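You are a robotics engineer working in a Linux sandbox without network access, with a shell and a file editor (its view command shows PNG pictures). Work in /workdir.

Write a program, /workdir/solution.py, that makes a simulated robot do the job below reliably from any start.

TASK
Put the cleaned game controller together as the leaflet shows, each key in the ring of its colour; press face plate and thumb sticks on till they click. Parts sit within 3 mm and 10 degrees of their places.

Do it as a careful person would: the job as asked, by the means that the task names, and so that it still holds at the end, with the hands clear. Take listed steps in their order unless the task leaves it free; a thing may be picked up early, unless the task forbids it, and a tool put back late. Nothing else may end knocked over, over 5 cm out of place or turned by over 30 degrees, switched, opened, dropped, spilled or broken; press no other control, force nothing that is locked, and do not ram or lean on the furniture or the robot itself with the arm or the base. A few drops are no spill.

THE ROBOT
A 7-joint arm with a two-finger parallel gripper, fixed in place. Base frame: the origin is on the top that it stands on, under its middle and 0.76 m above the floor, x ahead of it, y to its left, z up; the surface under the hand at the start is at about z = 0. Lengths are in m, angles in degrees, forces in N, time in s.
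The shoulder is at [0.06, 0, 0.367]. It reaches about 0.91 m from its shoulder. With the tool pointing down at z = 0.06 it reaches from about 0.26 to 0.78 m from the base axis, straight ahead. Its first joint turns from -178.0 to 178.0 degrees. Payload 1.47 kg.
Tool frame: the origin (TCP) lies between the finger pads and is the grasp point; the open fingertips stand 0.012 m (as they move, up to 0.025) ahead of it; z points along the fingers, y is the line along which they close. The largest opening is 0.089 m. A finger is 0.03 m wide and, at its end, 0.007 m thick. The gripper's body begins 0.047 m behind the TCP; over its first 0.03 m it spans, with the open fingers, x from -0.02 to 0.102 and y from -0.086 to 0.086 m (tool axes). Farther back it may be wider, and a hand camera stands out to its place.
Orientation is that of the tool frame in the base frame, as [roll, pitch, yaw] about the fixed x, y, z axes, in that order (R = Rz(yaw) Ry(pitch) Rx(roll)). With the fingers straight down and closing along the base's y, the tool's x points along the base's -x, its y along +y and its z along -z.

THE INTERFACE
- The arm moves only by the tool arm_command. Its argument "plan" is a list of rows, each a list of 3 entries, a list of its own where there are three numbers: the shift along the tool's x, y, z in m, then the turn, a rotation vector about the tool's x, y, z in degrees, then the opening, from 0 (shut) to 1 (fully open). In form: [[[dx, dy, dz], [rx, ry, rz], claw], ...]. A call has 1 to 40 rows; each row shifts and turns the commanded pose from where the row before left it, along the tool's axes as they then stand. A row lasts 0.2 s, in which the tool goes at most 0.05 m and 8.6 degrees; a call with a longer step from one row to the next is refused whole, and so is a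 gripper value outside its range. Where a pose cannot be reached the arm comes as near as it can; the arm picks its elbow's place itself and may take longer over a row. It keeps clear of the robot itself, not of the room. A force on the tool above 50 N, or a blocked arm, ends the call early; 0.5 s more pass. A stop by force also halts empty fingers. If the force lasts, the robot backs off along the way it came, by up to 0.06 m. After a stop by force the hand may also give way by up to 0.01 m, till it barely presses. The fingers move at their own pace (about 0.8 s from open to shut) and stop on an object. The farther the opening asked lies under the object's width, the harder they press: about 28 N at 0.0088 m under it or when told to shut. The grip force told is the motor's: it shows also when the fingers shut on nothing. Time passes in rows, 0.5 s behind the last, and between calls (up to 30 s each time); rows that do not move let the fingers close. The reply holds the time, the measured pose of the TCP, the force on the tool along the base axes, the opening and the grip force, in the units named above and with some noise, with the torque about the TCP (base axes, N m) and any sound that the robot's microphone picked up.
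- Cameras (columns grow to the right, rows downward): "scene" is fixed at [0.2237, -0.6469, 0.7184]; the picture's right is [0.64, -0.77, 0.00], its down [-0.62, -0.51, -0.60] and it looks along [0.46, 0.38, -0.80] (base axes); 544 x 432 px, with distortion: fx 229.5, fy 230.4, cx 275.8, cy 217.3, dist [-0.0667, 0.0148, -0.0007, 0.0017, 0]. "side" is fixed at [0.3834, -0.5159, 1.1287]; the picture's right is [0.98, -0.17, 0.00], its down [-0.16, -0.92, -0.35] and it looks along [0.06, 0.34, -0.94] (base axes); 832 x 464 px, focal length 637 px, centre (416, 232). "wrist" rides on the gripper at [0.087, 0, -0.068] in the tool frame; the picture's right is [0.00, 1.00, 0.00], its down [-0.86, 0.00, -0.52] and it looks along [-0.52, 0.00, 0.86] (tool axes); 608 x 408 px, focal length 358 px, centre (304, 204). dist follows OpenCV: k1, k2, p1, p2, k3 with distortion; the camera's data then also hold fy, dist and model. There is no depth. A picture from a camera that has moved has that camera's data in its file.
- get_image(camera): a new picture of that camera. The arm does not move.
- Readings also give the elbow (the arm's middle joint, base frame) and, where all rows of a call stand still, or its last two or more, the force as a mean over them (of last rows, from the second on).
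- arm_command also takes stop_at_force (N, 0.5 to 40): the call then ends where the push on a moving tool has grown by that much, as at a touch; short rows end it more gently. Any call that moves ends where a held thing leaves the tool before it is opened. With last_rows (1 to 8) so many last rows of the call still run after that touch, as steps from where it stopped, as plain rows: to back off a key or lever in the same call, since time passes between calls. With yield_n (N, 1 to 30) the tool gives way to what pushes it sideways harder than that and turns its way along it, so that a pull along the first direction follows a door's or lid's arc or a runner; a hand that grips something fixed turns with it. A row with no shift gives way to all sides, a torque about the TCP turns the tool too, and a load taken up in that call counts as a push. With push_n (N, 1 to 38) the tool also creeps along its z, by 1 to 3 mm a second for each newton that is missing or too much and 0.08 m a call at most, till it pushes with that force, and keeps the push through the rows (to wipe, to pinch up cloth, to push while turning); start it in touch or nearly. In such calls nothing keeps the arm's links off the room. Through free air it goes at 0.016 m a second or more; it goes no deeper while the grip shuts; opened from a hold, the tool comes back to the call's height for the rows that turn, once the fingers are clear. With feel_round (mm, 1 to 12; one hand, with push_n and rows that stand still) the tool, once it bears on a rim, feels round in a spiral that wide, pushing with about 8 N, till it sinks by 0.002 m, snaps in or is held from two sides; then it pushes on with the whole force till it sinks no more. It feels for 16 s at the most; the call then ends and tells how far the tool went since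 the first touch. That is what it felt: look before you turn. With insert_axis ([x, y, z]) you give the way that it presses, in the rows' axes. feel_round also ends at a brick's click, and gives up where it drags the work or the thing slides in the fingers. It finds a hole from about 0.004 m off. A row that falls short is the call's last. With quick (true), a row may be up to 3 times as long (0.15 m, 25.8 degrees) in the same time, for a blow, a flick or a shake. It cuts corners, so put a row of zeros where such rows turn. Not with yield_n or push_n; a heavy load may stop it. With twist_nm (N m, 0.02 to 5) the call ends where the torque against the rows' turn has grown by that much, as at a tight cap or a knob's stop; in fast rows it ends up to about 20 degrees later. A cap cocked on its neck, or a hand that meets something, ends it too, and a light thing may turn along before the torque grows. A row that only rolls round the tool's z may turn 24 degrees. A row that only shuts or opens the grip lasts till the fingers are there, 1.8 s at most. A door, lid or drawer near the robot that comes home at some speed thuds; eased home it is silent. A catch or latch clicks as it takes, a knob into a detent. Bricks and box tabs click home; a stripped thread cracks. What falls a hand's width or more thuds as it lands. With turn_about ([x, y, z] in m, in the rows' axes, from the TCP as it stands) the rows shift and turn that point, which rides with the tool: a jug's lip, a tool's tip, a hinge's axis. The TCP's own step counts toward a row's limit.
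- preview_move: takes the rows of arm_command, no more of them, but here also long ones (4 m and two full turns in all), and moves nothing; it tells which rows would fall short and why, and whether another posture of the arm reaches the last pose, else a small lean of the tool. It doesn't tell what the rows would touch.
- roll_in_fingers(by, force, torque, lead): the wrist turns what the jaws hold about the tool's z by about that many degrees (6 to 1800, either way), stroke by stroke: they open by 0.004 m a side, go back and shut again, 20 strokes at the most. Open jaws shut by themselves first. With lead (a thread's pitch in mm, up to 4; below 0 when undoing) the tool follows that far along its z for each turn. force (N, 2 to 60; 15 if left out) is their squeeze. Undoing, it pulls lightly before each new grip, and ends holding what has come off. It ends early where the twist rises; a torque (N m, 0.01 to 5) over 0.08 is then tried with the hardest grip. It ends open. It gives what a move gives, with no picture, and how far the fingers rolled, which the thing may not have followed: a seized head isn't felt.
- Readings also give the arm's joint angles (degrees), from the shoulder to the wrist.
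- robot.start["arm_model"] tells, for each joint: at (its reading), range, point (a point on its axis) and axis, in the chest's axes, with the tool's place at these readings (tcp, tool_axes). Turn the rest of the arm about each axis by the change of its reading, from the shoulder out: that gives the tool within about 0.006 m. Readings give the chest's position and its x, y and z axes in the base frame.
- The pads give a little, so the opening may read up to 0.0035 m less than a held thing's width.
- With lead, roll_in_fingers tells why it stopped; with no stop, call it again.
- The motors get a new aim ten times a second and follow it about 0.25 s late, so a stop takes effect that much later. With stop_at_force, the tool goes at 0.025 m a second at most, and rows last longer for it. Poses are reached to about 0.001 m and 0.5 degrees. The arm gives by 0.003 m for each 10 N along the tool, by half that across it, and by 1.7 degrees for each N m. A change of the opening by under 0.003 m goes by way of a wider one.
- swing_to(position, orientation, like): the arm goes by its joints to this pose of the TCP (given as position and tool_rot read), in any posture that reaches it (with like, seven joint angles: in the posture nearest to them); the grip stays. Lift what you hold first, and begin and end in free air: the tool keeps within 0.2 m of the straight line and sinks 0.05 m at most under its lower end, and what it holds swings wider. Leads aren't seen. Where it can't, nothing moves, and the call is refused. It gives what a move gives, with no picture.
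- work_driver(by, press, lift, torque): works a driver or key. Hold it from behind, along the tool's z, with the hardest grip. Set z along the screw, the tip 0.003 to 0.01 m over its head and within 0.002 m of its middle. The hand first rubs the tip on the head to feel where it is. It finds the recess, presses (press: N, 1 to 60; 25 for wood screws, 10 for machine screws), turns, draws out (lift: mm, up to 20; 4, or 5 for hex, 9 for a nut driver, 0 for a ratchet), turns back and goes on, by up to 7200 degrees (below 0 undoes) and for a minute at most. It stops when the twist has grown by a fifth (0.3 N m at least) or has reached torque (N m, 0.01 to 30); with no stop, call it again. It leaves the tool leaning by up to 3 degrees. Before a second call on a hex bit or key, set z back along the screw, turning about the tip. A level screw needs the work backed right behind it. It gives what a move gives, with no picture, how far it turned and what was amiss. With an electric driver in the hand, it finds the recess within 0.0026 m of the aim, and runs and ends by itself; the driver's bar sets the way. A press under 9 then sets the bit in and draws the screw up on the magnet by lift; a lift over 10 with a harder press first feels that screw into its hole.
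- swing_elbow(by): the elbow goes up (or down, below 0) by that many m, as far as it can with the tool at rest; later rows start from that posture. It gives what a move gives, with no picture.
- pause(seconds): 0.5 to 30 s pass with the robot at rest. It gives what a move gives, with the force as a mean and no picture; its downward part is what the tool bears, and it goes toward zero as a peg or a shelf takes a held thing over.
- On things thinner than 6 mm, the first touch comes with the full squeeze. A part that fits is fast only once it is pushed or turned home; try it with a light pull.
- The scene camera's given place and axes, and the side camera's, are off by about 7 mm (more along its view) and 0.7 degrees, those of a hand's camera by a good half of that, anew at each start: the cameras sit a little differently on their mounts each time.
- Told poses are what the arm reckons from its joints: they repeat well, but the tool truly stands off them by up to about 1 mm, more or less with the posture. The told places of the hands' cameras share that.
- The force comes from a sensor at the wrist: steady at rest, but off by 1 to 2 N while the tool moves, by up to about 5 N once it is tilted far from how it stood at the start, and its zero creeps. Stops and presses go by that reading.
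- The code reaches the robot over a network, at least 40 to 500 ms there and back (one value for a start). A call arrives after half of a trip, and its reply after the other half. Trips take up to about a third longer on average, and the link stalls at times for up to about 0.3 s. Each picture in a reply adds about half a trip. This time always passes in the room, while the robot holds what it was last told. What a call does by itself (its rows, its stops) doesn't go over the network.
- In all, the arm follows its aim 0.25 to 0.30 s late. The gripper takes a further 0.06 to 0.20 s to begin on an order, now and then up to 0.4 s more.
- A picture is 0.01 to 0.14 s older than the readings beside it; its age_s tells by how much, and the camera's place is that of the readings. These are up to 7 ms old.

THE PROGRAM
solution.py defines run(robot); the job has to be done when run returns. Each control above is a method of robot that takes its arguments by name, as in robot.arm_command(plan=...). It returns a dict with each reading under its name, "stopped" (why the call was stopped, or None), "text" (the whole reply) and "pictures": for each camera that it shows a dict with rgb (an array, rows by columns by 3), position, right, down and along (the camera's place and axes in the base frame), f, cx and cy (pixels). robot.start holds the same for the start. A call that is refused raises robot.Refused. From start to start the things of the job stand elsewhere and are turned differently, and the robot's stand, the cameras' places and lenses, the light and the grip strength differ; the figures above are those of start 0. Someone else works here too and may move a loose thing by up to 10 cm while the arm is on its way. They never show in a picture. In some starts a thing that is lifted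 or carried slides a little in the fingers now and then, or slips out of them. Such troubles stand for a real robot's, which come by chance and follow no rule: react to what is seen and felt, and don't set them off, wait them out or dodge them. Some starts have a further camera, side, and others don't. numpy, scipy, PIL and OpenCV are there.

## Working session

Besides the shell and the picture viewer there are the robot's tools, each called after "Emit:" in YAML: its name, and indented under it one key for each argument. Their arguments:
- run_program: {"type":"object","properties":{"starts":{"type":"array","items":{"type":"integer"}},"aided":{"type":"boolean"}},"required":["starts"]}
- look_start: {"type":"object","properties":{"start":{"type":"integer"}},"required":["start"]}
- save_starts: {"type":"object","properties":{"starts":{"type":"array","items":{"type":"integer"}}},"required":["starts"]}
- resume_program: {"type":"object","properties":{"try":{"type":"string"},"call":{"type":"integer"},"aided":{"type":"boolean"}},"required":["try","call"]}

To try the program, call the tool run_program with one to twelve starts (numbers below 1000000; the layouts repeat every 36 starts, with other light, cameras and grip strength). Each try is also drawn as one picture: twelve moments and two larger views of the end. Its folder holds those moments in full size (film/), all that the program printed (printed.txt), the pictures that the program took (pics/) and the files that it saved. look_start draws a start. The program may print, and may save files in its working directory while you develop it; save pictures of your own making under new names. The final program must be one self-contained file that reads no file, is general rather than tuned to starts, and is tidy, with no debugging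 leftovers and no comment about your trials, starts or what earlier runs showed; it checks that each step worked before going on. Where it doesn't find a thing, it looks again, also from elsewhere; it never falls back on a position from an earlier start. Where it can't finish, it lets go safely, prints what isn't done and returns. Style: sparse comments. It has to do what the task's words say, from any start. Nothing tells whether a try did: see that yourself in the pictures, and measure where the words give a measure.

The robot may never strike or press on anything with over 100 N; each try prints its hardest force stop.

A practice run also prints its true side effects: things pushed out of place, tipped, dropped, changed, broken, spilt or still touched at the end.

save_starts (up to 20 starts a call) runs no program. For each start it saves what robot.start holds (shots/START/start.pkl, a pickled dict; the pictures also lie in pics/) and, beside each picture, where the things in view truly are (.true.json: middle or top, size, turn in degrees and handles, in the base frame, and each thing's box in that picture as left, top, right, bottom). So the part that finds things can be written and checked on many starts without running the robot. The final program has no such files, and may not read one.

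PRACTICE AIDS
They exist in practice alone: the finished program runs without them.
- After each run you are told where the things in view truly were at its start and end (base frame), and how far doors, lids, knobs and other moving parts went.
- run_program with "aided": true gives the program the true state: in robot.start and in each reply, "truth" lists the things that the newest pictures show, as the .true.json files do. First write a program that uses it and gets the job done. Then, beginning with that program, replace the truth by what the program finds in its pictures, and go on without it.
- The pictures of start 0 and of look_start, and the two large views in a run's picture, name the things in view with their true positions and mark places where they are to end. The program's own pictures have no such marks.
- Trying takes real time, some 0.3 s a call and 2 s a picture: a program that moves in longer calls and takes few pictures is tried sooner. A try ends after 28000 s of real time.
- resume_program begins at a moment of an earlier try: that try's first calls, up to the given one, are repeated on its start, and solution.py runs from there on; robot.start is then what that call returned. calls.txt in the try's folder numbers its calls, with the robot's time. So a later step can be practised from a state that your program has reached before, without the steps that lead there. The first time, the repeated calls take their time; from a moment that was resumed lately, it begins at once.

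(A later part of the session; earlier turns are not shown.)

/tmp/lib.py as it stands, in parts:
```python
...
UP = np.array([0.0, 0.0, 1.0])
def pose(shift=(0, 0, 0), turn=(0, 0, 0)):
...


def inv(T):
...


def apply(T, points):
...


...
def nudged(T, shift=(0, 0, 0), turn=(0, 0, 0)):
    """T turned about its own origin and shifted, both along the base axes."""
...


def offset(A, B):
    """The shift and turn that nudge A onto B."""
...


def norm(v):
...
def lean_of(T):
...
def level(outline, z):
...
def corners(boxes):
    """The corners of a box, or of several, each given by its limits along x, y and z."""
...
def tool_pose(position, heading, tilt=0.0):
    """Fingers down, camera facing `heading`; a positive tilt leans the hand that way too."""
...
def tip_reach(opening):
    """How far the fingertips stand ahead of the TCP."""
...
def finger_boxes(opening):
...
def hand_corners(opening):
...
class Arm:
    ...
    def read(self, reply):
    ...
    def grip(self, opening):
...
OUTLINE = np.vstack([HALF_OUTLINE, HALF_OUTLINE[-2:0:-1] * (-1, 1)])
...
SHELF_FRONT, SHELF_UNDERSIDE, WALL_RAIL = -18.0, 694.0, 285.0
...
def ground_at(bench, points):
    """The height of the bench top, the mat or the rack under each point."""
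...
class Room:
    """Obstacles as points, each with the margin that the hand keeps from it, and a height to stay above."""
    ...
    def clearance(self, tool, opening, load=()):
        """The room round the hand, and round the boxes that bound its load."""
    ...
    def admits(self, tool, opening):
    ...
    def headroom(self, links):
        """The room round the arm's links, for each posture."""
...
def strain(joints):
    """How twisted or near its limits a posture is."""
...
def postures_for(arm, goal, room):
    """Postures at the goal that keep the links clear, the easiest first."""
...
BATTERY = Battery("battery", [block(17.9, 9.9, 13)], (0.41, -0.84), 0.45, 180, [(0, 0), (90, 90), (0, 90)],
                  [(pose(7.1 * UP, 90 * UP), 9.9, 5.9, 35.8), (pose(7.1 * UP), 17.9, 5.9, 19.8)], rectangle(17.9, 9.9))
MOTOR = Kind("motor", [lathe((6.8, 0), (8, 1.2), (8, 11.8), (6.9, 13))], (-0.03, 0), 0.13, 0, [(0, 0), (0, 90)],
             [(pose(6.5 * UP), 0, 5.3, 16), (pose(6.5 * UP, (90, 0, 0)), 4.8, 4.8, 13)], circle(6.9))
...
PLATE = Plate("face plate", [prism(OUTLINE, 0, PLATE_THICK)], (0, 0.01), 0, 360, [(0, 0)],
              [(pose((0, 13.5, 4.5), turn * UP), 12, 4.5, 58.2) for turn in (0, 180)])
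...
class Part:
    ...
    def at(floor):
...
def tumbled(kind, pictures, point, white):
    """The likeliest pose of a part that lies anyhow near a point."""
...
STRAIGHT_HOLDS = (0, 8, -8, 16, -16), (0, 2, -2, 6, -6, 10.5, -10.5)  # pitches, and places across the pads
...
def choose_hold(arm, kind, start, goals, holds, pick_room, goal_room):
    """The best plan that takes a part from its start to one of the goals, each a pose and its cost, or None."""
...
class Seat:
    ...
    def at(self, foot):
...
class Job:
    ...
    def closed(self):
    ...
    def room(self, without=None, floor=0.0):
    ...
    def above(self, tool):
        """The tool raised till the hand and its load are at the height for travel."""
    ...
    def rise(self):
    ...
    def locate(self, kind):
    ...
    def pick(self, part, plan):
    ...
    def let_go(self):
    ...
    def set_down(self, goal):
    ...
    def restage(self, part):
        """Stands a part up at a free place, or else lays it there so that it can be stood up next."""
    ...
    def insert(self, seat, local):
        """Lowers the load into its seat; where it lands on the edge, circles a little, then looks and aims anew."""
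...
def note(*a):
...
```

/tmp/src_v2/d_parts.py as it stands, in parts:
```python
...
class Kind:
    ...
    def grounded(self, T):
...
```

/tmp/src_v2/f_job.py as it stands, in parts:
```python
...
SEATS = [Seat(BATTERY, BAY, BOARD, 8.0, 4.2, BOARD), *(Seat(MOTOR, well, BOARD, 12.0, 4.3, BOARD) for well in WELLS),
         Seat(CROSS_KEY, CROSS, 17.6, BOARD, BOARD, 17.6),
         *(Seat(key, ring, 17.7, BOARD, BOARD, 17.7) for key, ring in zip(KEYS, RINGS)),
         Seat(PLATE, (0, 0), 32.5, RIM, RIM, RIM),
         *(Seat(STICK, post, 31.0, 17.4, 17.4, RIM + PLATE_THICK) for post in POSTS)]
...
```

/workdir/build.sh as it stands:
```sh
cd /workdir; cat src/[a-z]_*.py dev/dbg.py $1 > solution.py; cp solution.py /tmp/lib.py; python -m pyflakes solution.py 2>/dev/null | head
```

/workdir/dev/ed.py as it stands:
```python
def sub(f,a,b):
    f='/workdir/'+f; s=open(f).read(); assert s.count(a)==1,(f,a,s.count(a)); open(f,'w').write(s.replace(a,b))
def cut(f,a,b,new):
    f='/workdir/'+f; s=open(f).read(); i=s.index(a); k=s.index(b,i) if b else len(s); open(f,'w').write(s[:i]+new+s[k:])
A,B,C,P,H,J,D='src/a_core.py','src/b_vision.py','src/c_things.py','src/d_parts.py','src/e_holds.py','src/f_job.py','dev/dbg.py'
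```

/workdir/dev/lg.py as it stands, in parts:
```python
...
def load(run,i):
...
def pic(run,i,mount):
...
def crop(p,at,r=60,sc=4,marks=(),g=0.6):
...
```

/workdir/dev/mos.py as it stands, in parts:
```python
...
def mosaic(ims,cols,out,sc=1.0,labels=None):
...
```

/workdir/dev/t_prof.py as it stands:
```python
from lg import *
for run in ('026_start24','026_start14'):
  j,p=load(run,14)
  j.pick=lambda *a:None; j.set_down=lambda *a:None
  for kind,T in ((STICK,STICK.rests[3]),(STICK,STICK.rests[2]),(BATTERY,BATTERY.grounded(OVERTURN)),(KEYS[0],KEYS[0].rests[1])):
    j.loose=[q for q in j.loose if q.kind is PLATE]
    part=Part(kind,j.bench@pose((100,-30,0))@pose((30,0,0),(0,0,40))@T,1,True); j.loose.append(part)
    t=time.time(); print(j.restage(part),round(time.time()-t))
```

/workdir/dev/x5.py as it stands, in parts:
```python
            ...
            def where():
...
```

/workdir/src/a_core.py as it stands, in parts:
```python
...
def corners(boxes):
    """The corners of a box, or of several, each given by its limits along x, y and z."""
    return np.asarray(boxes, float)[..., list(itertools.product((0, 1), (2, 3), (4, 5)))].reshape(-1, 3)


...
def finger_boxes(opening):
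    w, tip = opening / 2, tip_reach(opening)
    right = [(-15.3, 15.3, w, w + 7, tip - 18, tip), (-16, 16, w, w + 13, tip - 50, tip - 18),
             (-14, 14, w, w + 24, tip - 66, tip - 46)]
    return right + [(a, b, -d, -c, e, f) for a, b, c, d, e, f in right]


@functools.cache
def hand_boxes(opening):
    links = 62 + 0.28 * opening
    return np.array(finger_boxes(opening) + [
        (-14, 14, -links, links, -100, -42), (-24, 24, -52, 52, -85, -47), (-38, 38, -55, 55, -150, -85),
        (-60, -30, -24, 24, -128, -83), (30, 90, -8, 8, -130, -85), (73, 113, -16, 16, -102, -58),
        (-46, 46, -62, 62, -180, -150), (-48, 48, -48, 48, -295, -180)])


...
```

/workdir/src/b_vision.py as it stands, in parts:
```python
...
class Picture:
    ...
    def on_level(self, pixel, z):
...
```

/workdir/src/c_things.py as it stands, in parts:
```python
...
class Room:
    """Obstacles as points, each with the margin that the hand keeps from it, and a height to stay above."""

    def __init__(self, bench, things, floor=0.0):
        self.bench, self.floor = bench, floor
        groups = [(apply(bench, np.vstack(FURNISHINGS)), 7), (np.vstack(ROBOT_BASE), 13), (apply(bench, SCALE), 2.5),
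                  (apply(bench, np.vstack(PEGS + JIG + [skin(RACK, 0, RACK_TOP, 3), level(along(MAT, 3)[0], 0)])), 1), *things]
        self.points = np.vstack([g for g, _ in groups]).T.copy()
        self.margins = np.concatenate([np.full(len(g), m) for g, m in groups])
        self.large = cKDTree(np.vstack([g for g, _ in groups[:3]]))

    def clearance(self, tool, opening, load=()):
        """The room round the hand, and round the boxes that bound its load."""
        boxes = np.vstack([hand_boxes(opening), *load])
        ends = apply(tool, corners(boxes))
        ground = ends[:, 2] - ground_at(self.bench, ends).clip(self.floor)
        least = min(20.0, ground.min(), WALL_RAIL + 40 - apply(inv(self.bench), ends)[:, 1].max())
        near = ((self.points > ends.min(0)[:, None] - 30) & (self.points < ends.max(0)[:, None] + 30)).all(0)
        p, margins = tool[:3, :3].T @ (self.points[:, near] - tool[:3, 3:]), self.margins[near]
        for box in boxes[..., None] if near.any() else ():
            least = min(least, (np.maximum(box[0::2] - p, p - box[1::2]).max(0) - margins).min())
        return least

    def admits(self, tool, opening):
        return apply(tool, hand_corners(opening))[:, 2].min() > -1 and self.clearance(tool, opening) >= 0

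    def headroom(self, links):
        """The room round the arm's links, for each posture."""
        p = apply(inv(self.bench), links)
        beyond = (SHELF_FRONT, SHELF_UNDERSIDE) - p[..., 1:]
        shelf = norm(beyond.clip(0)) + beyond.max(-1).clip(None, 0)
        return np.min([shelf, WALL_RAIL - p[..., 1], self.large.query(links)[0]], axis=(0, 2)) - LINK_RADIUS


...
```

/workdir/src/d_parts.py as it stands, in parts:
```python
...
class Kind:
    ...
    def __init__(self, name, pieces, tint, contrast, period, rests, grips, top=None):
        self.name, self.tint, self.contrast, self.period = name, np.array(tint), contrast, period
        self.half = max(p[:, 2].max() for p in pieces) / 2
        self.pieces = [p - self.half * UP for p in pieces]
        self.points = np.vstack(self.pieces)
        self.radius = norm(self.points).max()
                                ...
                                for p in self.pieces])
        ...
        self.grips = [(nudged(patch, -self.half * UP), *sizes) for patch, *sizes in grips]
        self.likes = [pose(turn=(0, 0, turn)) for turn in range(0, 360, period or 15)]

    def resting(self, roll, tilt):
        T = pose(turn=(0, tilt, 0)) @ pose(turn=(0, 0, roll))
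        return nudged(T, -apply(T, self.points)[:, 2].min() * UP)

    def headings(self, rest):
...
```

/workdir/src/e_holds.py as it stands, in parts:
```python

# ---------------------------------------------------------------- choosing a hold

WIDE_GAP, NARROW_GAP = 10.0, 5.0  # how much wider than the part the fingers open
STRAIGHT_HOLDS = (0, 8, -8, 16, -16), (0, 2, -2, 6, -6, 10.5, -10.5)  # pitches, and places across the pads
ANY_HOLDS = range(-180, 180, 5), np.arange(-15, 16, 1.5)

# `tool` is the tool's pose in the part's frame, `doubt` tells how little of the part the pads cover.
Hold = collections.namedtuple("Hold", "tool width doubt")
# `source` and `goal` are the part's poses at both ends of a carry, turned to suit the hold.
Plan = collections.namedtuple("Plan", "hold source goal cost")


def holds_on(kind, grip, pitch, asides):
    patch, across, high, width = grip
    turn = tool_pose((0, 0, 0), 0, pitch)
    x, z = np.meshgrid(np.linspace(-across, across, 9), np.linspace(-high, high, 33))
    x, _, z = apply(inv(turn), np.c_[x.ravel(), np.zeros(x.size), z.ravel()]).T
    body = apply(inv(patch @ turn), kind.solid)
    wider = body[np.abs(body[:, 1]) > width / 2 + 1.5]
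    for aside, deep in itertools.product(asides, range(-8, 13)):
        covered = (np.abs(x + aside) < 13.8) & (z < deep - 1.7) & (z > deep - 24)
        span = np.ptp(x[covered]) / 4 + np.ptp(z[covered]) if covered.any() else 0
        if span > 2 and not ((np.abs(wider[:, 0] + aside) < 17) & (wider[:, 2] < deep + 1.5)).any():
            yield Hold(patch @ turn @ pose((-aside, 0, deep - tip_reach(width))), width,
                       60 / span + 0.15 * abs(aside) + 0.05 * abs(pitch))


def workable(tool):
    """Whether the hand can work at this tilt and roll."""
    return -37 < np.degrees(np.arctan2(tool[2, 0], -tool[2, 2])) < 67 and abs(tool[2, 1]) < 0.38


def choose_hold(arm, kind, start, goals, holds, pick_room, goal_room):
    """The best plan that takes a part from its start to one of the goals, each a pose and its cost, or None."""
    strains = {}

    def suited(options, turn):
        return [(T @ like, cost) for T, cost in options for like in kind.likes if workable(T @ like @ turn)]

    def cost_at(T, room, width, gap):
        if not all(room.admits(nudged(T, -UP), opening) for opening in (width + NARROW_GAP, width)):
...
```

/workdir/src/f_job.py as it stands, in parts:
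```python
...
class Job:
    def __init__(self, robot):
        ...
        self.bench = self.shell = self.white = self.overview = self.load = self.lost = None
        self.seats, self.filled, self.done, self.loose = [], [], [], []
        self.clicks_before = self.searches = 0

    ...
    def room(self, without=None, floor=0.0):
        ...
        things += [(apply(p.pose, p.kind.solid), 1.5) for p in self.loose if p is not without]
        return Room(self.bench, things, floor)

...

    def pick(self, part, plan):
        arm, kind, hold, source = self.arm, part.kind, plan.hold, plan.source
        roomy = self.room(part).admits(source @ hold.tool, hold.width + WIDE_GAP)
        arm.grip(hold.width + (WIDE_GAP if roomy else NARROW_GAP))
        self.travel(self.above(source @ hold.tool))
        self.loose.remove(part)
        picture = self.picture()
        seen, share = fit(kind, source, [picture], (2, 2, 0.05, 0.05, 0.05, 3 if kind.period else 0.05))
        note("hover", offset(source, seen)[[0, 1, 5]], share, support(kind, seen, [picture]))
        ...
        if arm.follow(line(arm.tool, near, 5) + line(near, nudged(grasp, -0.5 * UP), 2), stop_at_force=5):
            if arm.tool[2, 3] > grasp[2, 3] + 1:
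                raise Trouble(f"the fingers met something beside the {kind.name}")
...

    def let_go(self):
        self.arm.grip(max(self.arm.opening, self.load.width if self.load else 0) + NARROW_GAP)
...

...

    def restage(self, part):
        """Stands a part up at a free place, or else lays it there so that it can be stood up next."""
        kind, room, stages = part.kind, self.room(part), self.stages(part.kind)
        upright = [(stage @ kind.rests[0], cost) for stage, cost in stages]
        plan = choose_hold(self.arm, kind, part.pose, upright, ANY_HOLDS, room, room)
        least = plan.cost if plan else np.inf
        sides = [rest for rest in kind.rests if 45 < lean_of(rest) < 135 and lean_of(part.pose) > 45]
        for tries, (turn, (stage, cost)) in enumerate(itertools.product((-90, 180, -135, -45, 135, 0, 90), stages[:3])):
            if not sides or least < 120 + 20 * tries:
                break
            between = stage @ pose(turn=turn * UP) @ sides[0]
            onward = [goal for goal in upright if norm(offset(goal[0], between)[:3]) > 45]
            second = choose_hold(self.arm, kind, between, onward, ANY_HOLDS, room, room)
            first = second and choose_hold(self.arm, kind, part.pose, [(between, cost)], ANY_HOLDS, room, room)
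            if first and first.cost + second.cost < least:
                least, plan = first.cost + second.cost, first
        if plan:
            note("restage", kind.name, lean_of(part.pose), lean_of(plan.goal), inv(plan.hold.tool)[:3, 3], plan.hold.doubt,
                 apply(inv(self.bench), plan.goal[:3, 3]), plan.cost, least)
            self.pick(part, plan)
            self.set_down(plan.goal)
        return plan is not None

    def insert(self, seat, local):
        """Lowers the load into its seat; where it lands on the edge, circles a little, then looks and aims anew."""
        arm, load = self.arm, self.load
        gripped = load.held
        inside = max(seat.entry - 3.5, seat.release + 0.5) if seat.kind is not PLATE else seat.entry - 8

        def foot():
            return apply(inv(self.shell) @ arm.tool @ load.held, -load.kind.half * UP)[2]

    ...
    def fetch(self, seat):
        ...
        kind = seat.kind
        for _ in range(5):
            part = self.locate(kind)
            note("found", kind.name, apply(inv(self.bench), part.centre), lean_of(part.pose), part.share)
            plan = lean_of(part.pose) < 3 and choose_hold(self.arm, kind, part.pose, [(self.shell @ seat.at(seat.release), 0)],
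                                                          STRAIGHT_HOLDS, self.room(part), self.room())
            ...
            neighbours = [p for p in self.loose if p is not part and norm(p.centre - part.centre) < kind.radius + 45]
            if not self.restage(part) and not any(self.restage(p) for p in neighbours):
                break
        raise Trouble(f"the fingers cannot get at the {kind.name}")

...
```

View /tmp/m.png

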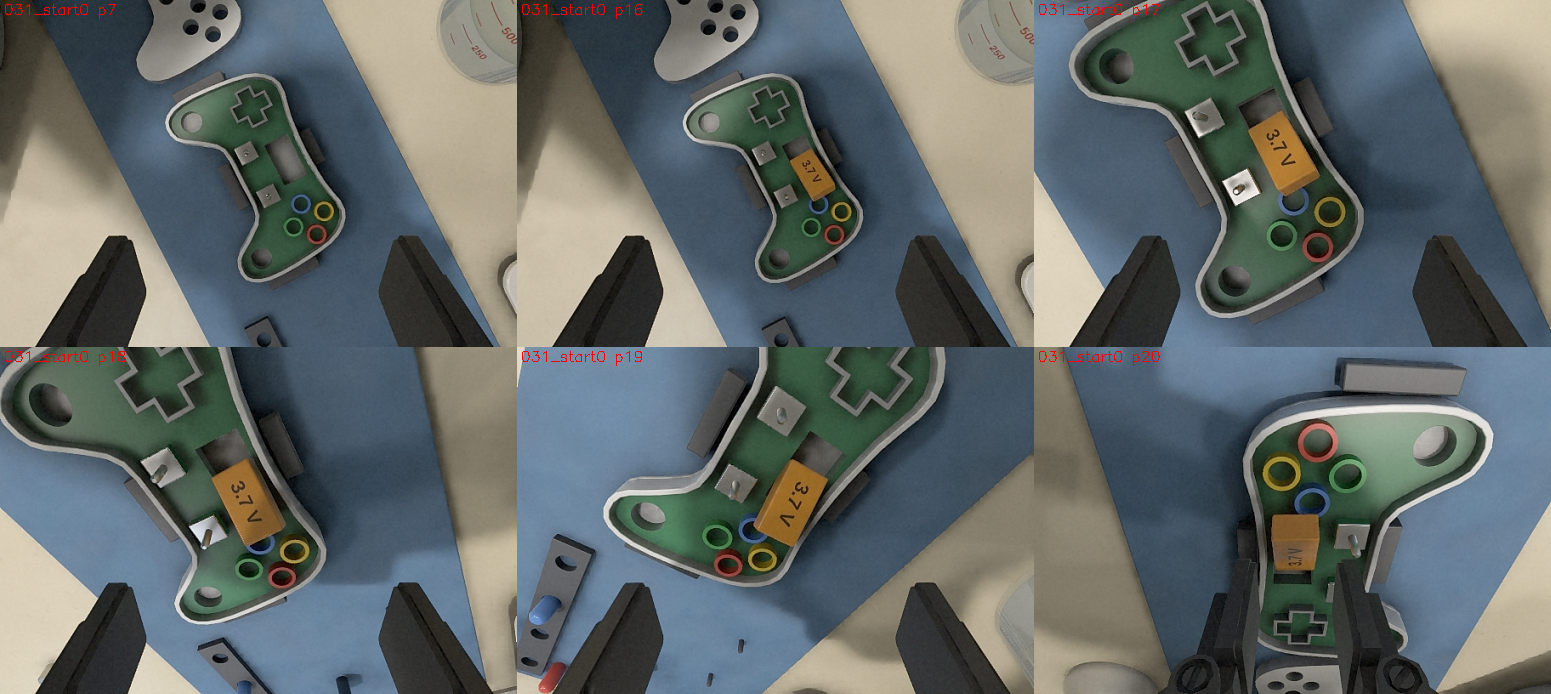

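```bash
cd /workdir/dev; cat > t_why.py <<'E'
from lg import *
import re
stops=[l for l in open('../runs/031_start0/moves.txt') if 'stopped in' in l]
hov=[int(m[1]) for m in (re.match(r' *\d+ p(\d+) hover',l) for l in open('../runs/031_start0/notes.txt')) if m][1:]
for l,i in zip(stops,hov):
    j,p=load('031_start0',i); at=np.array(l.split('[')[1].split(']')[0].split(),float)
    T=p.tool.copy(); T[:3,3]=apply(j.bench,at); tip=tip_reach(30)
    post=apply(inv(T)@j.shell,(19,-0.85,31)); rim=apply(inv(T)@j.shell,level(OUTLINE,18))
    low=apply(inv(j.shell)@T,corners(finger_boxes(30)[::3]))[:,2].min()
    print(at,'post top: across',post[0].round(1),'from pad',(abs(post[1])-15-2).round(1),'above tip',(tip-post[2]).round(1),'lowest corner',low.round(1),'roll',(T[2,1]*57).round(1))
E
python t_why.py; python - <<'E'
import cv2,numpy as np
a=cv2.imread('/workdir/runs/005_start2/pics/017_wrist.png')[225:408,220:390]
b=cv2.imread('/workdir/runs/005_start2/pics/010_wrist.png')[225:408,180:430]
cv2.imwrite('/tmp/m.png',cv2.resize(np.uint8(255*(np.hstack([a,b])/255)**0.5),None,fx=3,fy=3,interpolation=cv2.INTER_CUBIC))
E
```

```text
[14.4 26.4 47. ] post top: across 4.5 from pad 9.9 above tip 8.7 lowest corner 21.2 roll 0.6
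[12.6 25.5 47.6] post top: across 5.0 from pad 9.9 above tip 8.6 lowest corner 21.9 roll -1.0
[12.9 25.8 47.5] post top: across 4.7 from pad 10.1 above tip 8.5 lowest corner 22.3 roll -0.8
[11.5 26.5 46.4] post top: across 6.1 from pad 10.3 above tip 8.6 lowest corner 21.1 roll 0.6
[14.3 25.8 47.2] post top: across 3.2 from pad 9.8 above tip 8.6 lowest corner 22.1 roll -0.1
[12.4 25.4 46.9] post top: across 5.6 from pad 9.8 above tip 8.9 lowest corner 21.8 roll -0.3
[14.  24.4 47.7] post top: across 5.2 from pad 9.0 above tip 8.9 lowest corner 21.5 roll -0.8
```

View /tmp/m.png

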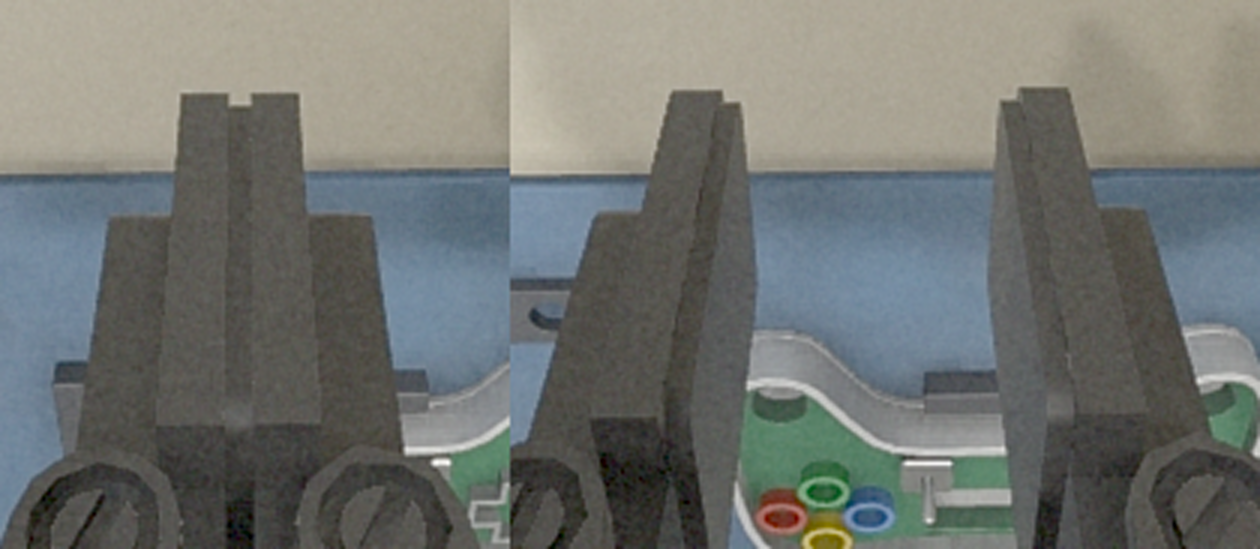

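```bash
cd /workdir/dev; python - <<'E'
from ed import *
sub(A,"[(-15.3, 15.3, w, w + 7, tip - 18, tip), (-16, 16, w, w + 13, tip - 50, tip - 18),","[(-15.3, 15.3, w, w + 7, tip - 50, tip), (-8.5, 8.5, w, w + 14.5, tip - 50, tip - 8.5),")
E
sh ../build.sh dev/drop.py; cat > t_hold.py <<'E'
from lg import *
for run in ('030_start22','030_start29'):
  j,p=load(run,14); j.loose=[]; j.filled=[]
  for s in SEATS:
    part=Part(s.kind,j.bench@pose((-182,0,0) if s.kind is PLATE else (150,0,0))@s.kind.rests[0],1,True)
    t=time.time(); plan=choose_hold(j.arm,s.kind,part.pose,[(j.shell@s.at(s.release),0)],STRAIGHT_HOLDS,j.room(),j.room())
    print(s.kind.name,plan and (inv(plan.hold.tool)[:3,3],round(lean_of(plan.hold.tool)-180),plan.hold.width,round(plan.hold.doubt,1),round(plan.cost,1),round(j.room().clearance(plan.goal@plan.hold.tool,plan.hold.width+5),1)),round(time.time()-t,1))
    j.filled.append(s)
E
python t_hold.py | sed 's/np.float64//g; s/array//'
```

```text
battery (([ 2.,  0., 28.]), 0, 35.8, (10.2), (10.3), (1.1)) 3.0
motor (([-0. ,  0. , 26.3]), 0, 16, (25.9), (27.0), (1.3)) 12.5
motor (([-0. ,  0. , 26.3]), 0, 16, (25.9), (25.9), (1.3)) 10.9
cross key (([ 0. ,  0. , 22.7]), 0, 25, (4.4), (4.4), (1.6)) 1.6
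blue key (([-0. ,  0. , 22.2]), 0, 10.8, (7.4), (7.4), (1.2)) 8.4
red key (([-0. ,  0. , 23.2]), 0, 10.8, (8.5), (8.5), (1.9)) 11.0
yellow key (([-10.5,   0. ,  23.2]), 0, 10.8, (10.0), (13.0), (1.9)) 17.5
green key (([10.5,  0. , 23.2]), 0, 10.8, (10.0), (13.0), (1.9)) 18.0
face plate (([ 0. , 13.5, 20.3]), -8, 58.2, (5.7), (9.2), (2.0)) 0.7
thumb stick (([ 0. ,  0. , 24.4]), 0, 18.8, (8.3), (8.3), (1.4)) 1.1
thumb stick (([ 0. ,  0. , 27.4]), 0, 18.8, (8.3), (8.4), (3.8)) 1.0
battery (([-2.,  0., 28.]), 0, 35.8, (10.2), (11.0), (1.1)) 3.2
motor (([-0. ,  0. , 26.3]), 0, 16, (25.9), (26.5), (1.3)) 12.4
motor (([-0. ,  0. , 26.3]), 0, 16, (25.9), (25.9), (1.3)) 11.8
cross key (([ 0. ,  0. , 22.7]), 0, 25, (4.4), (6.2), (1.6)) 5.5
blue key (([-0. ,  0. , 22.2]), 0, 10.8, (7.4), (7.4), (1.2)) 9.1
red key (([-0. ,  0. , 23.2]), 0, 10.8, (8.5), (8.5), (1.9)) 11.7
yellow key (([10.5,  0. , 23.2]), 0, 10.8, (10.0), (13.0), (1.9)) 18.1
green key (([-10.5,   0. ,  23.2]), 0, 10.8, (10.0), (13.0), (1.9)) 18.2
face plate (([ 0. , 13.5, 20.3]), -8, 58.2, (5.7), (9.8), (2.0)) 0.8
thumb stick (([ 0. ,  0. , 27.4]), 0, 18.8, (8.3), (9.4), (4.4)) 12.1
thumb stick (([-1.1,  0. , 27.3]), -8, 18.8, (8.5), (9.0), (2.1)) 7.3
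```

```bash
cd /workdir/dev; python - <<'E'
from ed import *
sub(H,'''# `tool` is the tool's pose in the part's frame, `doubt` tells how little of the part the pads cover.
Hold = collections.namedtuple("Hold", "tool width doubt")''','''# `tool` is the tool's pose in the part's frame, `span` tells how much of the part the pads cover.
Hold = collections.namedtuple("Hold", "tool width span doubt")''')
sub(H,"deep - tip_reach(width))), width,\n","deep - tip_reach(width))), width, span,\n")
sub(C,'''    """Obstacles as points, each with the margin that the hand keeps from it, and a height to stay above."""

    def __init__(self, bench, things, floor=0.0):
        self.bench, self.floor = bench, floor
''','''    """Obstacles as points, each with the margin that the hand keeps, a height to stay above, and grasps to shun."""

    def __init__(self, bench, things, floor, shunned):
        self.bench, self.floor, self.shunned = bench, floor, shunned
''')
sub(C,'''        return apply(tool, hand_corners(opening))[:, 2].min() > -1 and self.clearance(tool, opening) >= 0''',
'''        return (apply(tool, hand_corners(opening))[:, 2].min() > -1 and self.clearance(tool, opening) >= 0
                and all(norm(offset(T, tool) / np.repeat([5, 25], 3)) > 1 for T in self.shunned))''')
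sub(J,"return Room(self.bench, things, floor)","return Room(self.bench, things, floor, self.failed_grasps)")
sub(J,"self.seats, self.filled, self.done, self.loose = [], [], [], []","self.seats, self.filled, self.done, self.loose, self.failed_grasps = [], [], [], [], []")
sub(J,'''        arm.grip(hold.width + (WIDE''','''        self.failed_grasps.append(source @ hold.tool)
        arm.grip(hold.width + (WIDE''')
sub(J,"if arm.tool[2, 3] > grasp[2, 3] + 1:","if arm.tool[2, 3] > grasp[2, 3] + np.clip(0.25 * hold.span, 1, 2.5):")
sub(J,'''        self.loose.remove(part)
        self.rise()''','''        self.loose.remove(part)
        self.failed_grasps = []
        self.rise()''')
sub(J,'''            self.set_down(plan.goal)
        return''','''            self.set_down(plan.goal)
        self.failed_grasps = []
        return''')
E
sh ../build.sh dev/drop.py
```

```text
(no output)
```

Emit:
run_program:
  starts: [0,22]

```text
start 0: the program ran to its end; ended at 706 s after 271 calls; force stops 0; side effects: none; picture: runs/032_start0/film.png
truly, at the start (base frame, m): rumble motor middle [0.274, -0.212, 0.007], turned -74.0 degrees; rumble motor middle [0.434, -0.219, 0.013], turned -41.0 degrees; orange battery middle [0.52, -0.173, 0.013], turned 45.0 degrees; yellow push key middle [0.442, -0.338, 0.01], turned 103.0 degrees; red push key middle [0.491, -0.209, 0.016], turned -60.0 degrees; green push key middle [0.413, -0.319, 0.01], turned -33.0 degrees; blue push key middle [0.423, -0.168, 0.016], turned -45.0 degrees; cross key middle [0.474, -0.256, 0.016], turned 115.0 degrees; face plate middle [0.22, 0.117, 0.011], turned -45.0 degrees; thumb stick middle [0.571, -0.125, 0.018], turned 170.0 degrees; thumb stick middle [0.498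, -0.144, 0.018], turned 75.0 degrees; controller shell middle [0.349, -0.011, 0.022], turned -45.0 degrees; blue work mat middle [0.354, -0.007, 0.008], turned -45.0 degrees; kitchen scale tare button middle [0.675, -0.11, 0.019], slid to -0.0 (shut 0.0, open 0.002); measuring jug middle [0.516, 0.163, 0.073], turned -35.0 degrees; kitchen scale middle [0.697, -0.01, 0.009], turned -45.0 degrees
truly, at the end (base frame, m): 
truly, parts that move: kitchen scale tare button slides from 0 (shut) to 2 (open) mm: -0 at the start, -0 to -0 on the way, -0 at the end; right bench drawer slides from 0 (shut) to 310 (open) mm: 0 at the start, 0 to 0 on the way, 0 at the end; left bench drawer slides from 0 (shut) to 310 (open) mm: 0 at the start, 0 to 0 on the way, 0 at the end
dropped battery
dropped motor
dropped motor
the fingers cannot get at the motor on the shell
the fingers cannot get at the motor on the shell
the fingers cannot get at the motor on the shell
the fingers cannot get at the motor on the shell
the fingers cannot get at the motor on the shell
the fingers cannot get at the motor on the shell
the fingers cannot get at the motor on the shell
Stopped: the fingers cannot get at the motor on the shell. Not in place: motor, cross key, blue key, red key, yellow key, green key, face plate, thumb stick, thumb stick.
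filled 2 clicks 0 cpu 4409

start 22: the program ran to its end; ended at 444 s after 128 calls; force stops 0; side effects: none; picture: runs/032_start22/film.png
truly, at the start (base frame, m): 
truly, at the end (base frame, m): 
truly, parts that move: right bench drawer slides from 0 (shut) to 310 (open) mm: 0 at the start, 0 to 0 on the way, 0 at the end
dropped battery
the fingers cannot get at the battery on the shell
the fingers cannot get at the battery on the shell
the fingers cannot get at the battery on the shell
the fingers cannot get at the battery on the shell
the fingers cannot get at the battery on the shell
the fingers cannot get at the battery on the shell
the fingers cannot get at the battery on the shell
Stopped: the fingers cannot get at the battery on the shell. Not in place: battery, motor, motor, cross key, blue key, red key, yellow key, green key, face plate, thumb stick, thumb stick.
filled 0 clicks 0 cpu 481
```

```bash
cd /workdir; grep -h "changes\|fallen\|restage\|TROUBLE\|found" runs/032_start0/notes.txt | head -22; grep -h "changes\|fallen\|restage\|TROUBLE" runs/032_start22/notes.txt | head -5; cat > dev/fallen.py <<'E'
from lg import *
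import re
ims,ls=[],[]
for run in sys.argv[1:]:
    last=None
    for l in open(f'/workdir/runs/{run}/notes.txt'):
        m=re.match(r' *\d+ p(\d+) fallen (.*) \[(.*)\] (\S+) (\S+)',l)
        if m:
            i=int(m[1]); at=np.array(m[3].split(),float)
            if last is not None and norm(at-last)<2: continue
            last=at; j,_=load(run,i)
            ims.append(np.hstack([crop(pic(run,k,j.mount),apply(j.bench,at),60,2) for k in (i-2,i)])); ls.append(f'{run[:3]} p{i} {m[2]} {m[4]} {m[5]}')
mosaic(ims,3,'/tmp/m.png',1,ls)
E
cd dev; python fallen.py 032_start0 032_start22
```

```text
  82 p14 found battery [235.1  6.4  6.2] 0.11 0.88
 108 p15 TROUBLE dropped battery
 120 p16 changes [111.2  5.0]
 126 p19 fallen battery [11.6 22.9 19.5] 34.48 0.83
 126 p19 restage battery 34.48 0.00 [-10.9  0.0 27.8] 11.55 [ 0.0 85.0 6.5] 26.78 26.78
 178 p22 found battery [-0.7 85.8 6.2] 0.08 0.89
 217 p28 found motor [207.2 -86.9  6.4] 0.04 0.63
 247 p29 TROUBLE dropped motor
 256 p30 changes [46.3 7.8 7.7 6.6 6.0 6.0 5.7]
 263 p33 fallen motor [-27.6 -35.4  5.9] 0.79 0.62
 263 p33 restage motor 0.79 0.00 [13.5 0.0 25.3] 20.14 [ 0.0 85.0 6.5] 67.90 67.90
 320 p36 found motor [-0.0 85.8 6.6] 0.04 0.61
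 373 p42 found motor [ 88.6 -195.3  0.4] 0.04 0.49
 402 p43 TROUBLE dropped motor
 414 p44 changes [36.3 6.5 5.1]
 419 p47 fallen motor [ 62.5 -29.4 15.3] 88.58 0.63
 419 p47 TROUBLE the fingers cannot get at the motor on the shell
 456 p48 changes [39.0 5.9 5.4]
 461 p51 fallen motor [ 62.3 -29.7 14.8] 88.24 0.59
 461 p51 TROUBLE the fingers cannot get at the motor on the shell
 498 p52 changes [36.7 6.4 5.8 5.6 5.1]
 503 p55 fallen motor [ 62.0 -28.5 16.5] 97.59 0.69
  88 p15 TROUBLE dropped battery
  97 p16 changes [92.6]
 107 p19 fallen battery [ 2.8 31.7 20.2] 142.74 0.80
 107 p19 TROUBLE the fingers cannot get at the battery on the shell
 147 p20 changes [92.3]
```

View /tmp/m.png

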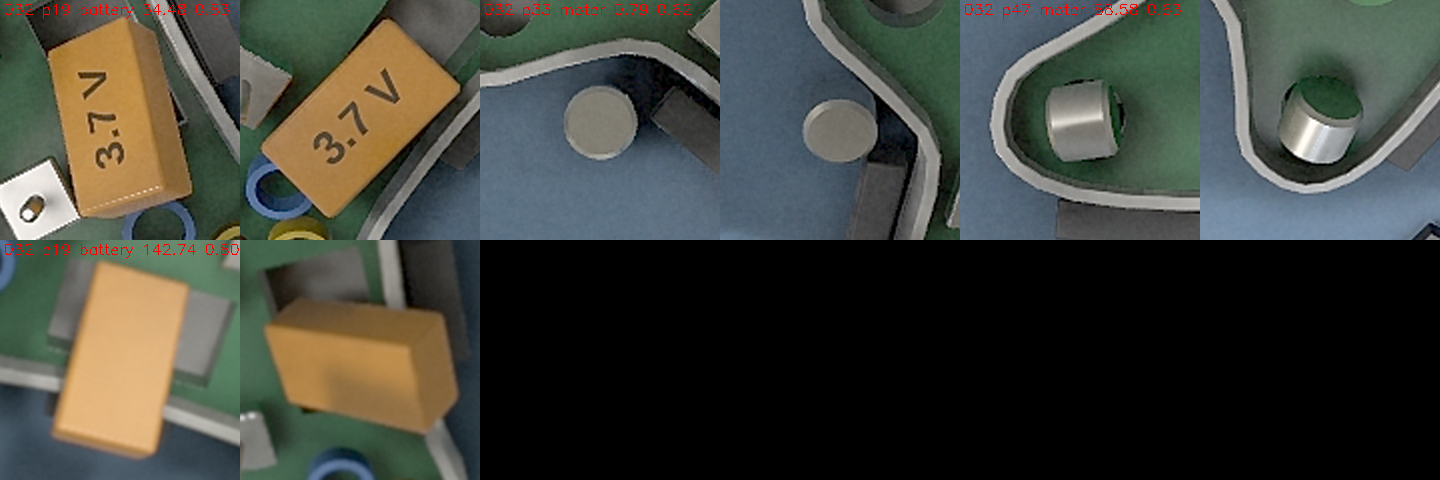

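```bash
cd /workdir/dev; python - <<'E'
from ed import *
cut(C,"    def clearance(self","    def headroom(self",'''    def clearances(self, tool, boxes, shifts):
        """The room round boxes that ride with the tool, for each of several shifts along the tool's axes."""
        ends, moves = apply(tool, corners(boxes)), shifts @ tool[:3, :3].T
        low = ends[ends[:, 2] <= max(ends[:, 2].min(), self.floor + 35 - moves[:, 2].min())] + moves[:, None]
        least = (low[..., 2] - ground_at(self.bench, low).clip(self.floor)).min(1)
        least = least.clip(None, min(20.0, WALL_RAIL + 40 - apply(inv(self.bench), ends)[:, 1].max()))
        near = ((self.points > (ends.min(0) + moves.min(0) - 30)[:, None])
                & (self.points < (ends.max(0) + moves.max(0) + 30)[:, None])).all(0)
        points, margins = tool[:3, :3].T @ (self.points[:, near] - tool[:3, 3:]), self.margins[near]
        first, last, shifts = shifts.min(0)[:, None], shifts.max(0)[:, None], np.float32(shifts.T[..., None])
        for box in boxes[..., None]:
            before, beyond = box[0::2] - points, points - box[1::2]
            close = np.maximum(before + first, beyond - last).max(0) - margins < (12 if len(least) == 1 else 4)
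            if close.any():
                before, beyond = (np.float32(gaps[:, None, close] - margins[close]) for gaps in (before, beyond))
                least = np.minimum(least, np.maximum(before + shifts, beyond - shifts).max(0).min(1))
        return least

    def clearance(self, tool, opening, load=()):
        """The room round the hand, and round the boxes that bound its load."""
        return self.clearances(tool, np.vstack([hand_boxes(opening), *load]), np.zeros((1, 3)))[0]

''')
sub(A,'''@functools.cache
def hand_corners(opening):
    return corners(hand_boxes(opening))


''','')
sub(A,'''@functools.cache
def hand_boxes''','''def hand_boxes''')
sub(A,'''    return np.asarray(boxes, float)[..., list(itertools.product((0, 1), (2, 3), (4, 5)))].reshape(-1, 3)''',
'''    return np.asarray(boxes, float)[..., list(itertools.product((0, 1), (2, 3), (4, 5)))].reshape(-1, 3)''')
open('/workdir/'+H,'w').write('''

# ---------------------------------------------------------------- choosing a hold

WIDE_GAP, NARROW_GAP = 10.0, 5.0  # how much wider than the part the fingers open
STRAIGHT_HOLDS = (0, 8, -8, 16, -16), (0, 2, -2, 6, -6, 10.5, -10.5)  # pitches, and places across the pads
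ANY_HOLDS = range(-180, 180, 5), tuple(np.arange(-15, 16, 1.5))

# `tool` is the tool's pose in the part's frame and `span` tells how much of the part the pads cover;
# `source` and `goal` are the part's poses at both ends of the carry, turned to suit the hold.
Plan = collections.namedtuple("Plan", "tool width span source goal cost")


@functools.cache
class Holds:
    """The holds that share a grip and a pitch, and differ by shifts of the tool."""

    def __init__(self, kind, grip, pitch, asides):
        patch, across, high, self.width = kind.grips[grip]
        turn = tool_pose((0, 0, 0), 0, pitch)
        self.tool = patch @ turn @ pose(-tip_reach(self.width) * UP)
        aside, deep = np.array(list(itertools.product(asides, range(-8, 13)))).T[..., None]
        x, z = np.meshgrid(np.linspace(-across, across, 9), np.linspace(-high, high, 33))
        x, _, z = apply(inv(turn), np.c_[x.ravel(), np.zeros(x.size), z.ravel()]).T
        covered = (np.abs(x + aside) < 13.8) & (z < deep - 1.7) & (z > deep - 24)
        spans = sum(share * (np.where(covered, v, -99).max(1) - np.where(covered, v, 99).min(1))
                    for v, share in ((x, 0.25), (z, 1)))
        body = apply(inv(patch @ turn), kind.solid)
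        x, _, z = body[np.abs(body[:, 1]) > self.width / 2 + 1.5].T
        usable = (spans > 1.5) & ~((np.abs(x + aside) < 17) & (z < deep + 1.5)).any(1)
        self.shifts, self.spans = np.c_[-aside, 0 * aside, deep][usable], spans[usable]
        self.doubts = 60 / self.spans + 0.15 * np.abs(aside[usable, 0]) + 0.05 * abs(pitch)


def workable(tool):
    """Whether the hand can work at this tilt and roll."""
    tilt = np.degrees(np.arctan2(tool[..., 2, 0], -tool[..., 2, 2]))
    return (tilt > -37) & (tilt < 67) & (np.abs(tool[..., 2, 1]) < 0.38)


class Carry:
    """The ways to take up a part from its pose and bring it to a goal."""

    def __init__(self, arm, kind, start, holds, room):
        self.arm, self.kind, self.starts, self.room = arm, kind, start @ kind.likes, room
        families = (Holds(kind, grip, pitch, holds[1]) for grip in range(len(kind.grips)) for pitch in holds[0])
        self.families = [f for f in families if len(f.spans) and workable(self.starts @ f.tool).any()]
        self.pickups, self.strains = functools.cache(self.pickups), {}

    def costs(self, holds, T, room, gap, open_to):
        """What it costs to work with each of the holds at the part's pose T, of those that are still open to choice."""
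        tool, costs = T @ holds.tool, np.full(len(open_to), np.inf)

        def clearances(rise, gap, which):
            boxes = np.vstack([hand_boxes(holds.width + gap), finger_boxes(holds.width)])
            return room.clearances(nudged(tool, rise * UP), boxes, holds.shifts[which])

        costs[open_to] = 80 * (-clearances(-1, NARROW_GAP, open_to)).clip(0)
        for failed in room.shunned:
            if norm(offset(failed, tool)[3:]) < 25:
                costs[norm(apply(tool, holds.shifts) - failed[:3, 3]) < 5] = np.inf
        free = costs < 105
        if free.any():
            place = tuple(np.round(np.r_[tool[:3, 3] / 40, tool[:3, 1:3].ravel() * 8]))
            if place not in self.strains:
                self.strains[place] = min(strain(postures_for(self.arm, tool, room)[:1]), default=np.inf)
            costs[free] += (1.5 * (4 - clearances(4, gap, free)).clip(0) ** 2 + 12 * abs(tool[2, 1])
                            + max(self.strains[place] / 3, self.strains[place] - 15))
        return np.where(free, costs, np.inf)

    def pickups(self, holds):
        """For each of the holds, the least cost of taking the part, and the turn of the part that gives it."""
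        starts = self.starts[workable(self.starts @ holds.tool)]
        costs = np.array([self.costs(holds, T, self.room, WIDE_GAP, holds.spans > 0) for T in starts])
        return costs.min(0) + holds.doubts, starts[costs.argmin(0)]

    def to(self, goals, room):
        """The best plan that ends at one of the goals, each a pose and its cost, or None."""
        ends = np.array([T @ self.kind.likes for T, _ in goals]).reshape(-1, 4, 4)
        extras = np.repeat([cost for _, cost in goals], len(self.kind.likes))
        least, plan = 1000.0, None
        for holds in sorted(self.families, key=lambda holds: holds.doubts.min()):
            suited = workable(ends @ holds.tool)
            for goal, extra in sorted(zip(ends[suited], extras[suited]), key=lambda end: end[1]):
                if holds.doubts.min() + extra > least - 1:
                    break
                costs, sources = self.pickups(holds)
                open_to = costs + extra < least - 1
                if not open_to.any():
                    break
                costs = costs + extra + self.costs(holds, goal, room, NARROW_GAP, open_to)
                k = costs.argmin()
                if costs[k] < least:
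                    least = costs[k]
                    plan = Plan(holds.tool @ pose(holds.shifts[k]), holds.width, holds.spans[k], sources[k], goal, least)
        return plan
''')
sub(P,"self.likes = [pose(turn=(0, 0, turn)) for turn in range(0, 360, period or 15)]","self.likes = np.array([pose(turn=(0, 0, turn)) for turn in range(0, 360, period or 15)])")
sub(P,'''    def resting(self, roll, tilt):
        T = pose(turn=(0, tilt, 0)) @ pose(turn=(0, 0, roll))
        return nudged(T, -apply(T, self.points)[:, 2].min() * UP)
''','''    def grounded(self, T):
        """The pose, shifted so that the part stands on the origin's level, over it."""
        return nudged(T, -T[:3, 3] - (self.points @ T[2, :3]).min() * UP)

    def resting(self, roll, tilt):
        return self.grounded(pose(turn=(0, tilt, 0)) @ pose(turn=(0, 0, roll)))
''')
cut(J,"    def restage(self","    def insert(self",'''    def restage(self, part):
        """Stands a part up at a free place, or else lays it there so that it can be stood up later."""
        kind, room, stages = part.kind, self.room(part), self.stages(part.kind)
        carry = Carry(self.arm, kind, part.pose, ANY_HOLDS, room)
        upright = [(stage @ kind.rests[0], cost) for stage, cost in stages]
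        plan = carry.to(upright, room)
        least = plan.cost if plan else np.inf
        sides = [rest for rest in kind.rests if 45 < lean_of(rest) < 135 and lean_of(part.pose) > 45]
        for tries, (turn, (stage, cost)) in enumerate(itertools.product((-90, 180, -135, -45, 135, 0, 90), stages[:3])):
            if not sides or least < 120 + 20 * tries:
                break
            between = stage @ pose(turn=turn * UP) @ sides[0]
            onward = [goal for goal in upright if norm(offset(goal[0], between)[:3]) > 45]
            first = carry.to([(between, cost)], room)
            second = first and Carry(self.arm, kind, between, ANY_HOLDS, room).to(onward, room)
            if second and first.cost + second.cost < least:
                least, plan = first.cost + second.cost, first
        anyhow = [(stage @ pose(turn=turn * UP) @ kind.grounded(inv(self.bench) @ part.pose), cost)
                  for stage, cost in stages[:3] for turn in range(0, 360, 180 if kind is PLATE else 45)]
        if least > 200:
            plan = min(filter(None, (plan, carry.to(anyhow, room))), key=lambda plan: plan.cost, default=None)
        if plan:
            note("restage", kind.name, lean_of(part.pose), lean_of(plan.goal), inv(plan.tool)[:3, 3], plan.span,
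                 apply(inv(self.bench), plan.goal[:3, 3]), plan.cost, least)
            self.pick(part, plan)
            self.set_down(plan.goal)
        self.failed_grasps = []
        return plan is not None

''')
s=open('/workdir/'+J).read()
i=s.index('    def pick(self'); k=s.index('    def let_go(self')
s=s[:i]+s[i:k].replace('arm, kind, hold, source = self.arm, part.kind, plan.hold, plan.source','arm, kind, source = self.arm, part.kind, plan.source').replace('hold.','plan.').replace('''self.room(part).admits(source @ plan.tool, plan.width + WIDE_GAP)''','self.room(part).clearance(source @ plan.tool, plan.width + WIDE_GAP) > 0.5')+s[k:]
open('/workdir/'+J,'w').write(s)
cut(J,"            plan = lean_of(part.pose) < 3 and","                self.pick(part, plan)",'''            carry = Carry(self.arm, kind, part.pose, STRAIGHT_HOLDS, self.room(part))
            plan = lean_of(part.pose) < 3 and carry.to([(self.shell @ seat.at(seat.release), 0)], self.room())
            if plan and (plan.cost < 70 or moved):
                note("hold", inv(plan.tool)[:3, 3], lean_of(plan.tool) - 180, plan.width, plan.span, plan.cost)
''')
sub(J,'''        for _ in range(5):
            part = self.locate(kind)''','''        for moved in range(5):
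            part = self.locate(kind)''')
sub(J,'''            if not self.restage(part) and not any(self.restage(p) for p in neighbours):
                break''','''            if not self.restage(part) and not any(self.restage(p) for p in neighbours) and not plan:
                break''')
E
sh ../build.sh dev/drop.py; sed -i 's/choose_hold(j.arm,s.kind,part.pose,\[(j.shell@s.at(s.release),0)\],STRAIGHT_HOLDS,j.room(),j.room())/Carry(j.arm,s.kind,part.pose,STRAIGHT_HOLDS,j.room()).to([(j.shell@s.at(s.release),0)],j.room())/; s/plan.hold.doubt/plan.span/; s/plan.hold/plan/g' t_hold.py; python t_hold.py | sed 's/np.float64//g; s/array//' | head -11
cat > t_fallen.py <<'E'
from lg import *
def fallen(run,i,kind):
    j,p=load(run,i); P=[pic(run,k,j.mount) for k in (i-2,i-1,i)]
    point=P[0].on_level(P[0].centre,24+9*j.closed()); return j,tumbled(kind,P,point,j.white)
if __name__=='__main__':
  for run,i,kind in (('032_start0',19,BATTERY),('032_start0',33,MOTOR),('032_start0',47,MOTOR),('032_start22',19,BATTERY)):
    t=time.time(); j,part=fallen(run,i,kind); j.loose.append(part); j.pick=lambda *a:None; j.set_down=lambda *a:None; t1=time.time()
    print(j.restage(part),round(t1-t),round(time.time()-t1))
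E
timeout 500 python t_fallen.py; timeout 300 python t_prof.py
```

```text
battery (([-2.,  0., 28.]), 0, 35.8, (6.1), (10.3), (1.1)) 0.5
motor (([ 0. ,  0. , 26.3]), 0, 16, (2.3), (27.0), (1.3)) 2.2
motor (([ 0. ,  0. , 26.3]), 0, 16, (2.3), (25.9), (1.3)) 2.3
cross key (([ 0. ,  0. , 22.7]), 0, 25, (13.7), (4.4), (1.6)) 0.5
blue key (([ 2. ,  0. , 22.2]), 0, 10.8, (8.1), (8.3), (1.2)) 1.9
red key (([-0. ,  0. , 23.2]), 0, 10.8, (7.1), (8.5), (1.9)) 1.8
yellow key (([-10.5,   0. ,  23.2]), 0, 10.8, (7.1), (13.0), (1.9)) 2.7
green key (([10.5,  0. , 23.2]), 0, 10.8, (7.1), (13.0), (1.9)) 2.9
face plate (([ -0. , -13.5,  20.3]), -8, 58.2, (11.4), (9.6), (2.0)) 0.2
thumb stick (([ 2. ,  0. , 27.4]), 0, 18.8, (7.2), (8.7), (3.8)) 0.3
thumb stick (([ 0. ,  0. , 27.4]), 0, 18.8, (7.2), (8.4), (3.8)) 0.4
restage battery 34.47839552816621 0.0 [-9.4  0.  28.9] 6.818214678324703 [ 0.  85.   6.5] 26.41501489671843 26.41501489671843
True 8 3
restage motor 0.5176418708312074 0.0 [13.5  0.  21.3] 7.2875 [ 0.  85.   6.5] 54.75161421014429 54.75161421014429
True 1 23
restage motor 88.62998759174165 89.99999999999999 [15.   0.  27.2] 3.207056755798342 [ 0. 85.  8.] 42.82630770500704 131.6774423310031
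True 1 44
restage battery 142.8593665391651 142.8593665391651 [ 0.5  0.  27.8] 16.634025288123823 [130.    0.   16.1] 14.50242683824045 inf
True 8 3
restage thumb stick 180.0 89.99999999999999 [-6.8  0.  29.4] 4.331457690195389 [ 30.  -94.    9.4] 29.949952685083606 48.23178756693524
True 7
restage thumb stick 74.5 0.0 [-3.2  0.  26.5] 5.819233575252332 [ 0.  85.  12.4] 15.665014354066923 15.665014354066923
True 2
restage battery 180.0 89.99999999999999 [-13.    0.   31.1] 3.085749591277862 [  0.  -68.    9.9] 36.63119358021627 54.46065249729639
True 2
restage blue key 89.99999999999999 89.99999999999999 [ 8.4  0.  23.8] 2.9578956687274935 [  0.  -68.    5.4] 32.23209187517959 56.25347641683838
True 10
restage thumb stick 179.99999914622634 89.99999999999999 [-3.8  0.  27.4] 7.219096150325648 [ 80.  -94.    9.4] 22.36865316019342 41.5421073620077
True 6
restage thumb stick 74.5 0.0 [-3.2  0.  26.5] 5.819233575252332 [ 0.  85.  12.4] 16.28886279824296 16.28886279824296
True 2
restage battery 179.99999914622634 89.99999999999999 [-13.    0.   31.2] 3.30632927088818 [ 80.  -94.    9.9] 35.78612978157414 54.65185478246961
True 2
restage blue key 89.99999999999999 89.99999999999999 [ 8.4  0.  23.8] 2.9578956687274935 [ 0.  85.   5.4] 31.94769553138415 59.713941858541226
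True 12
```

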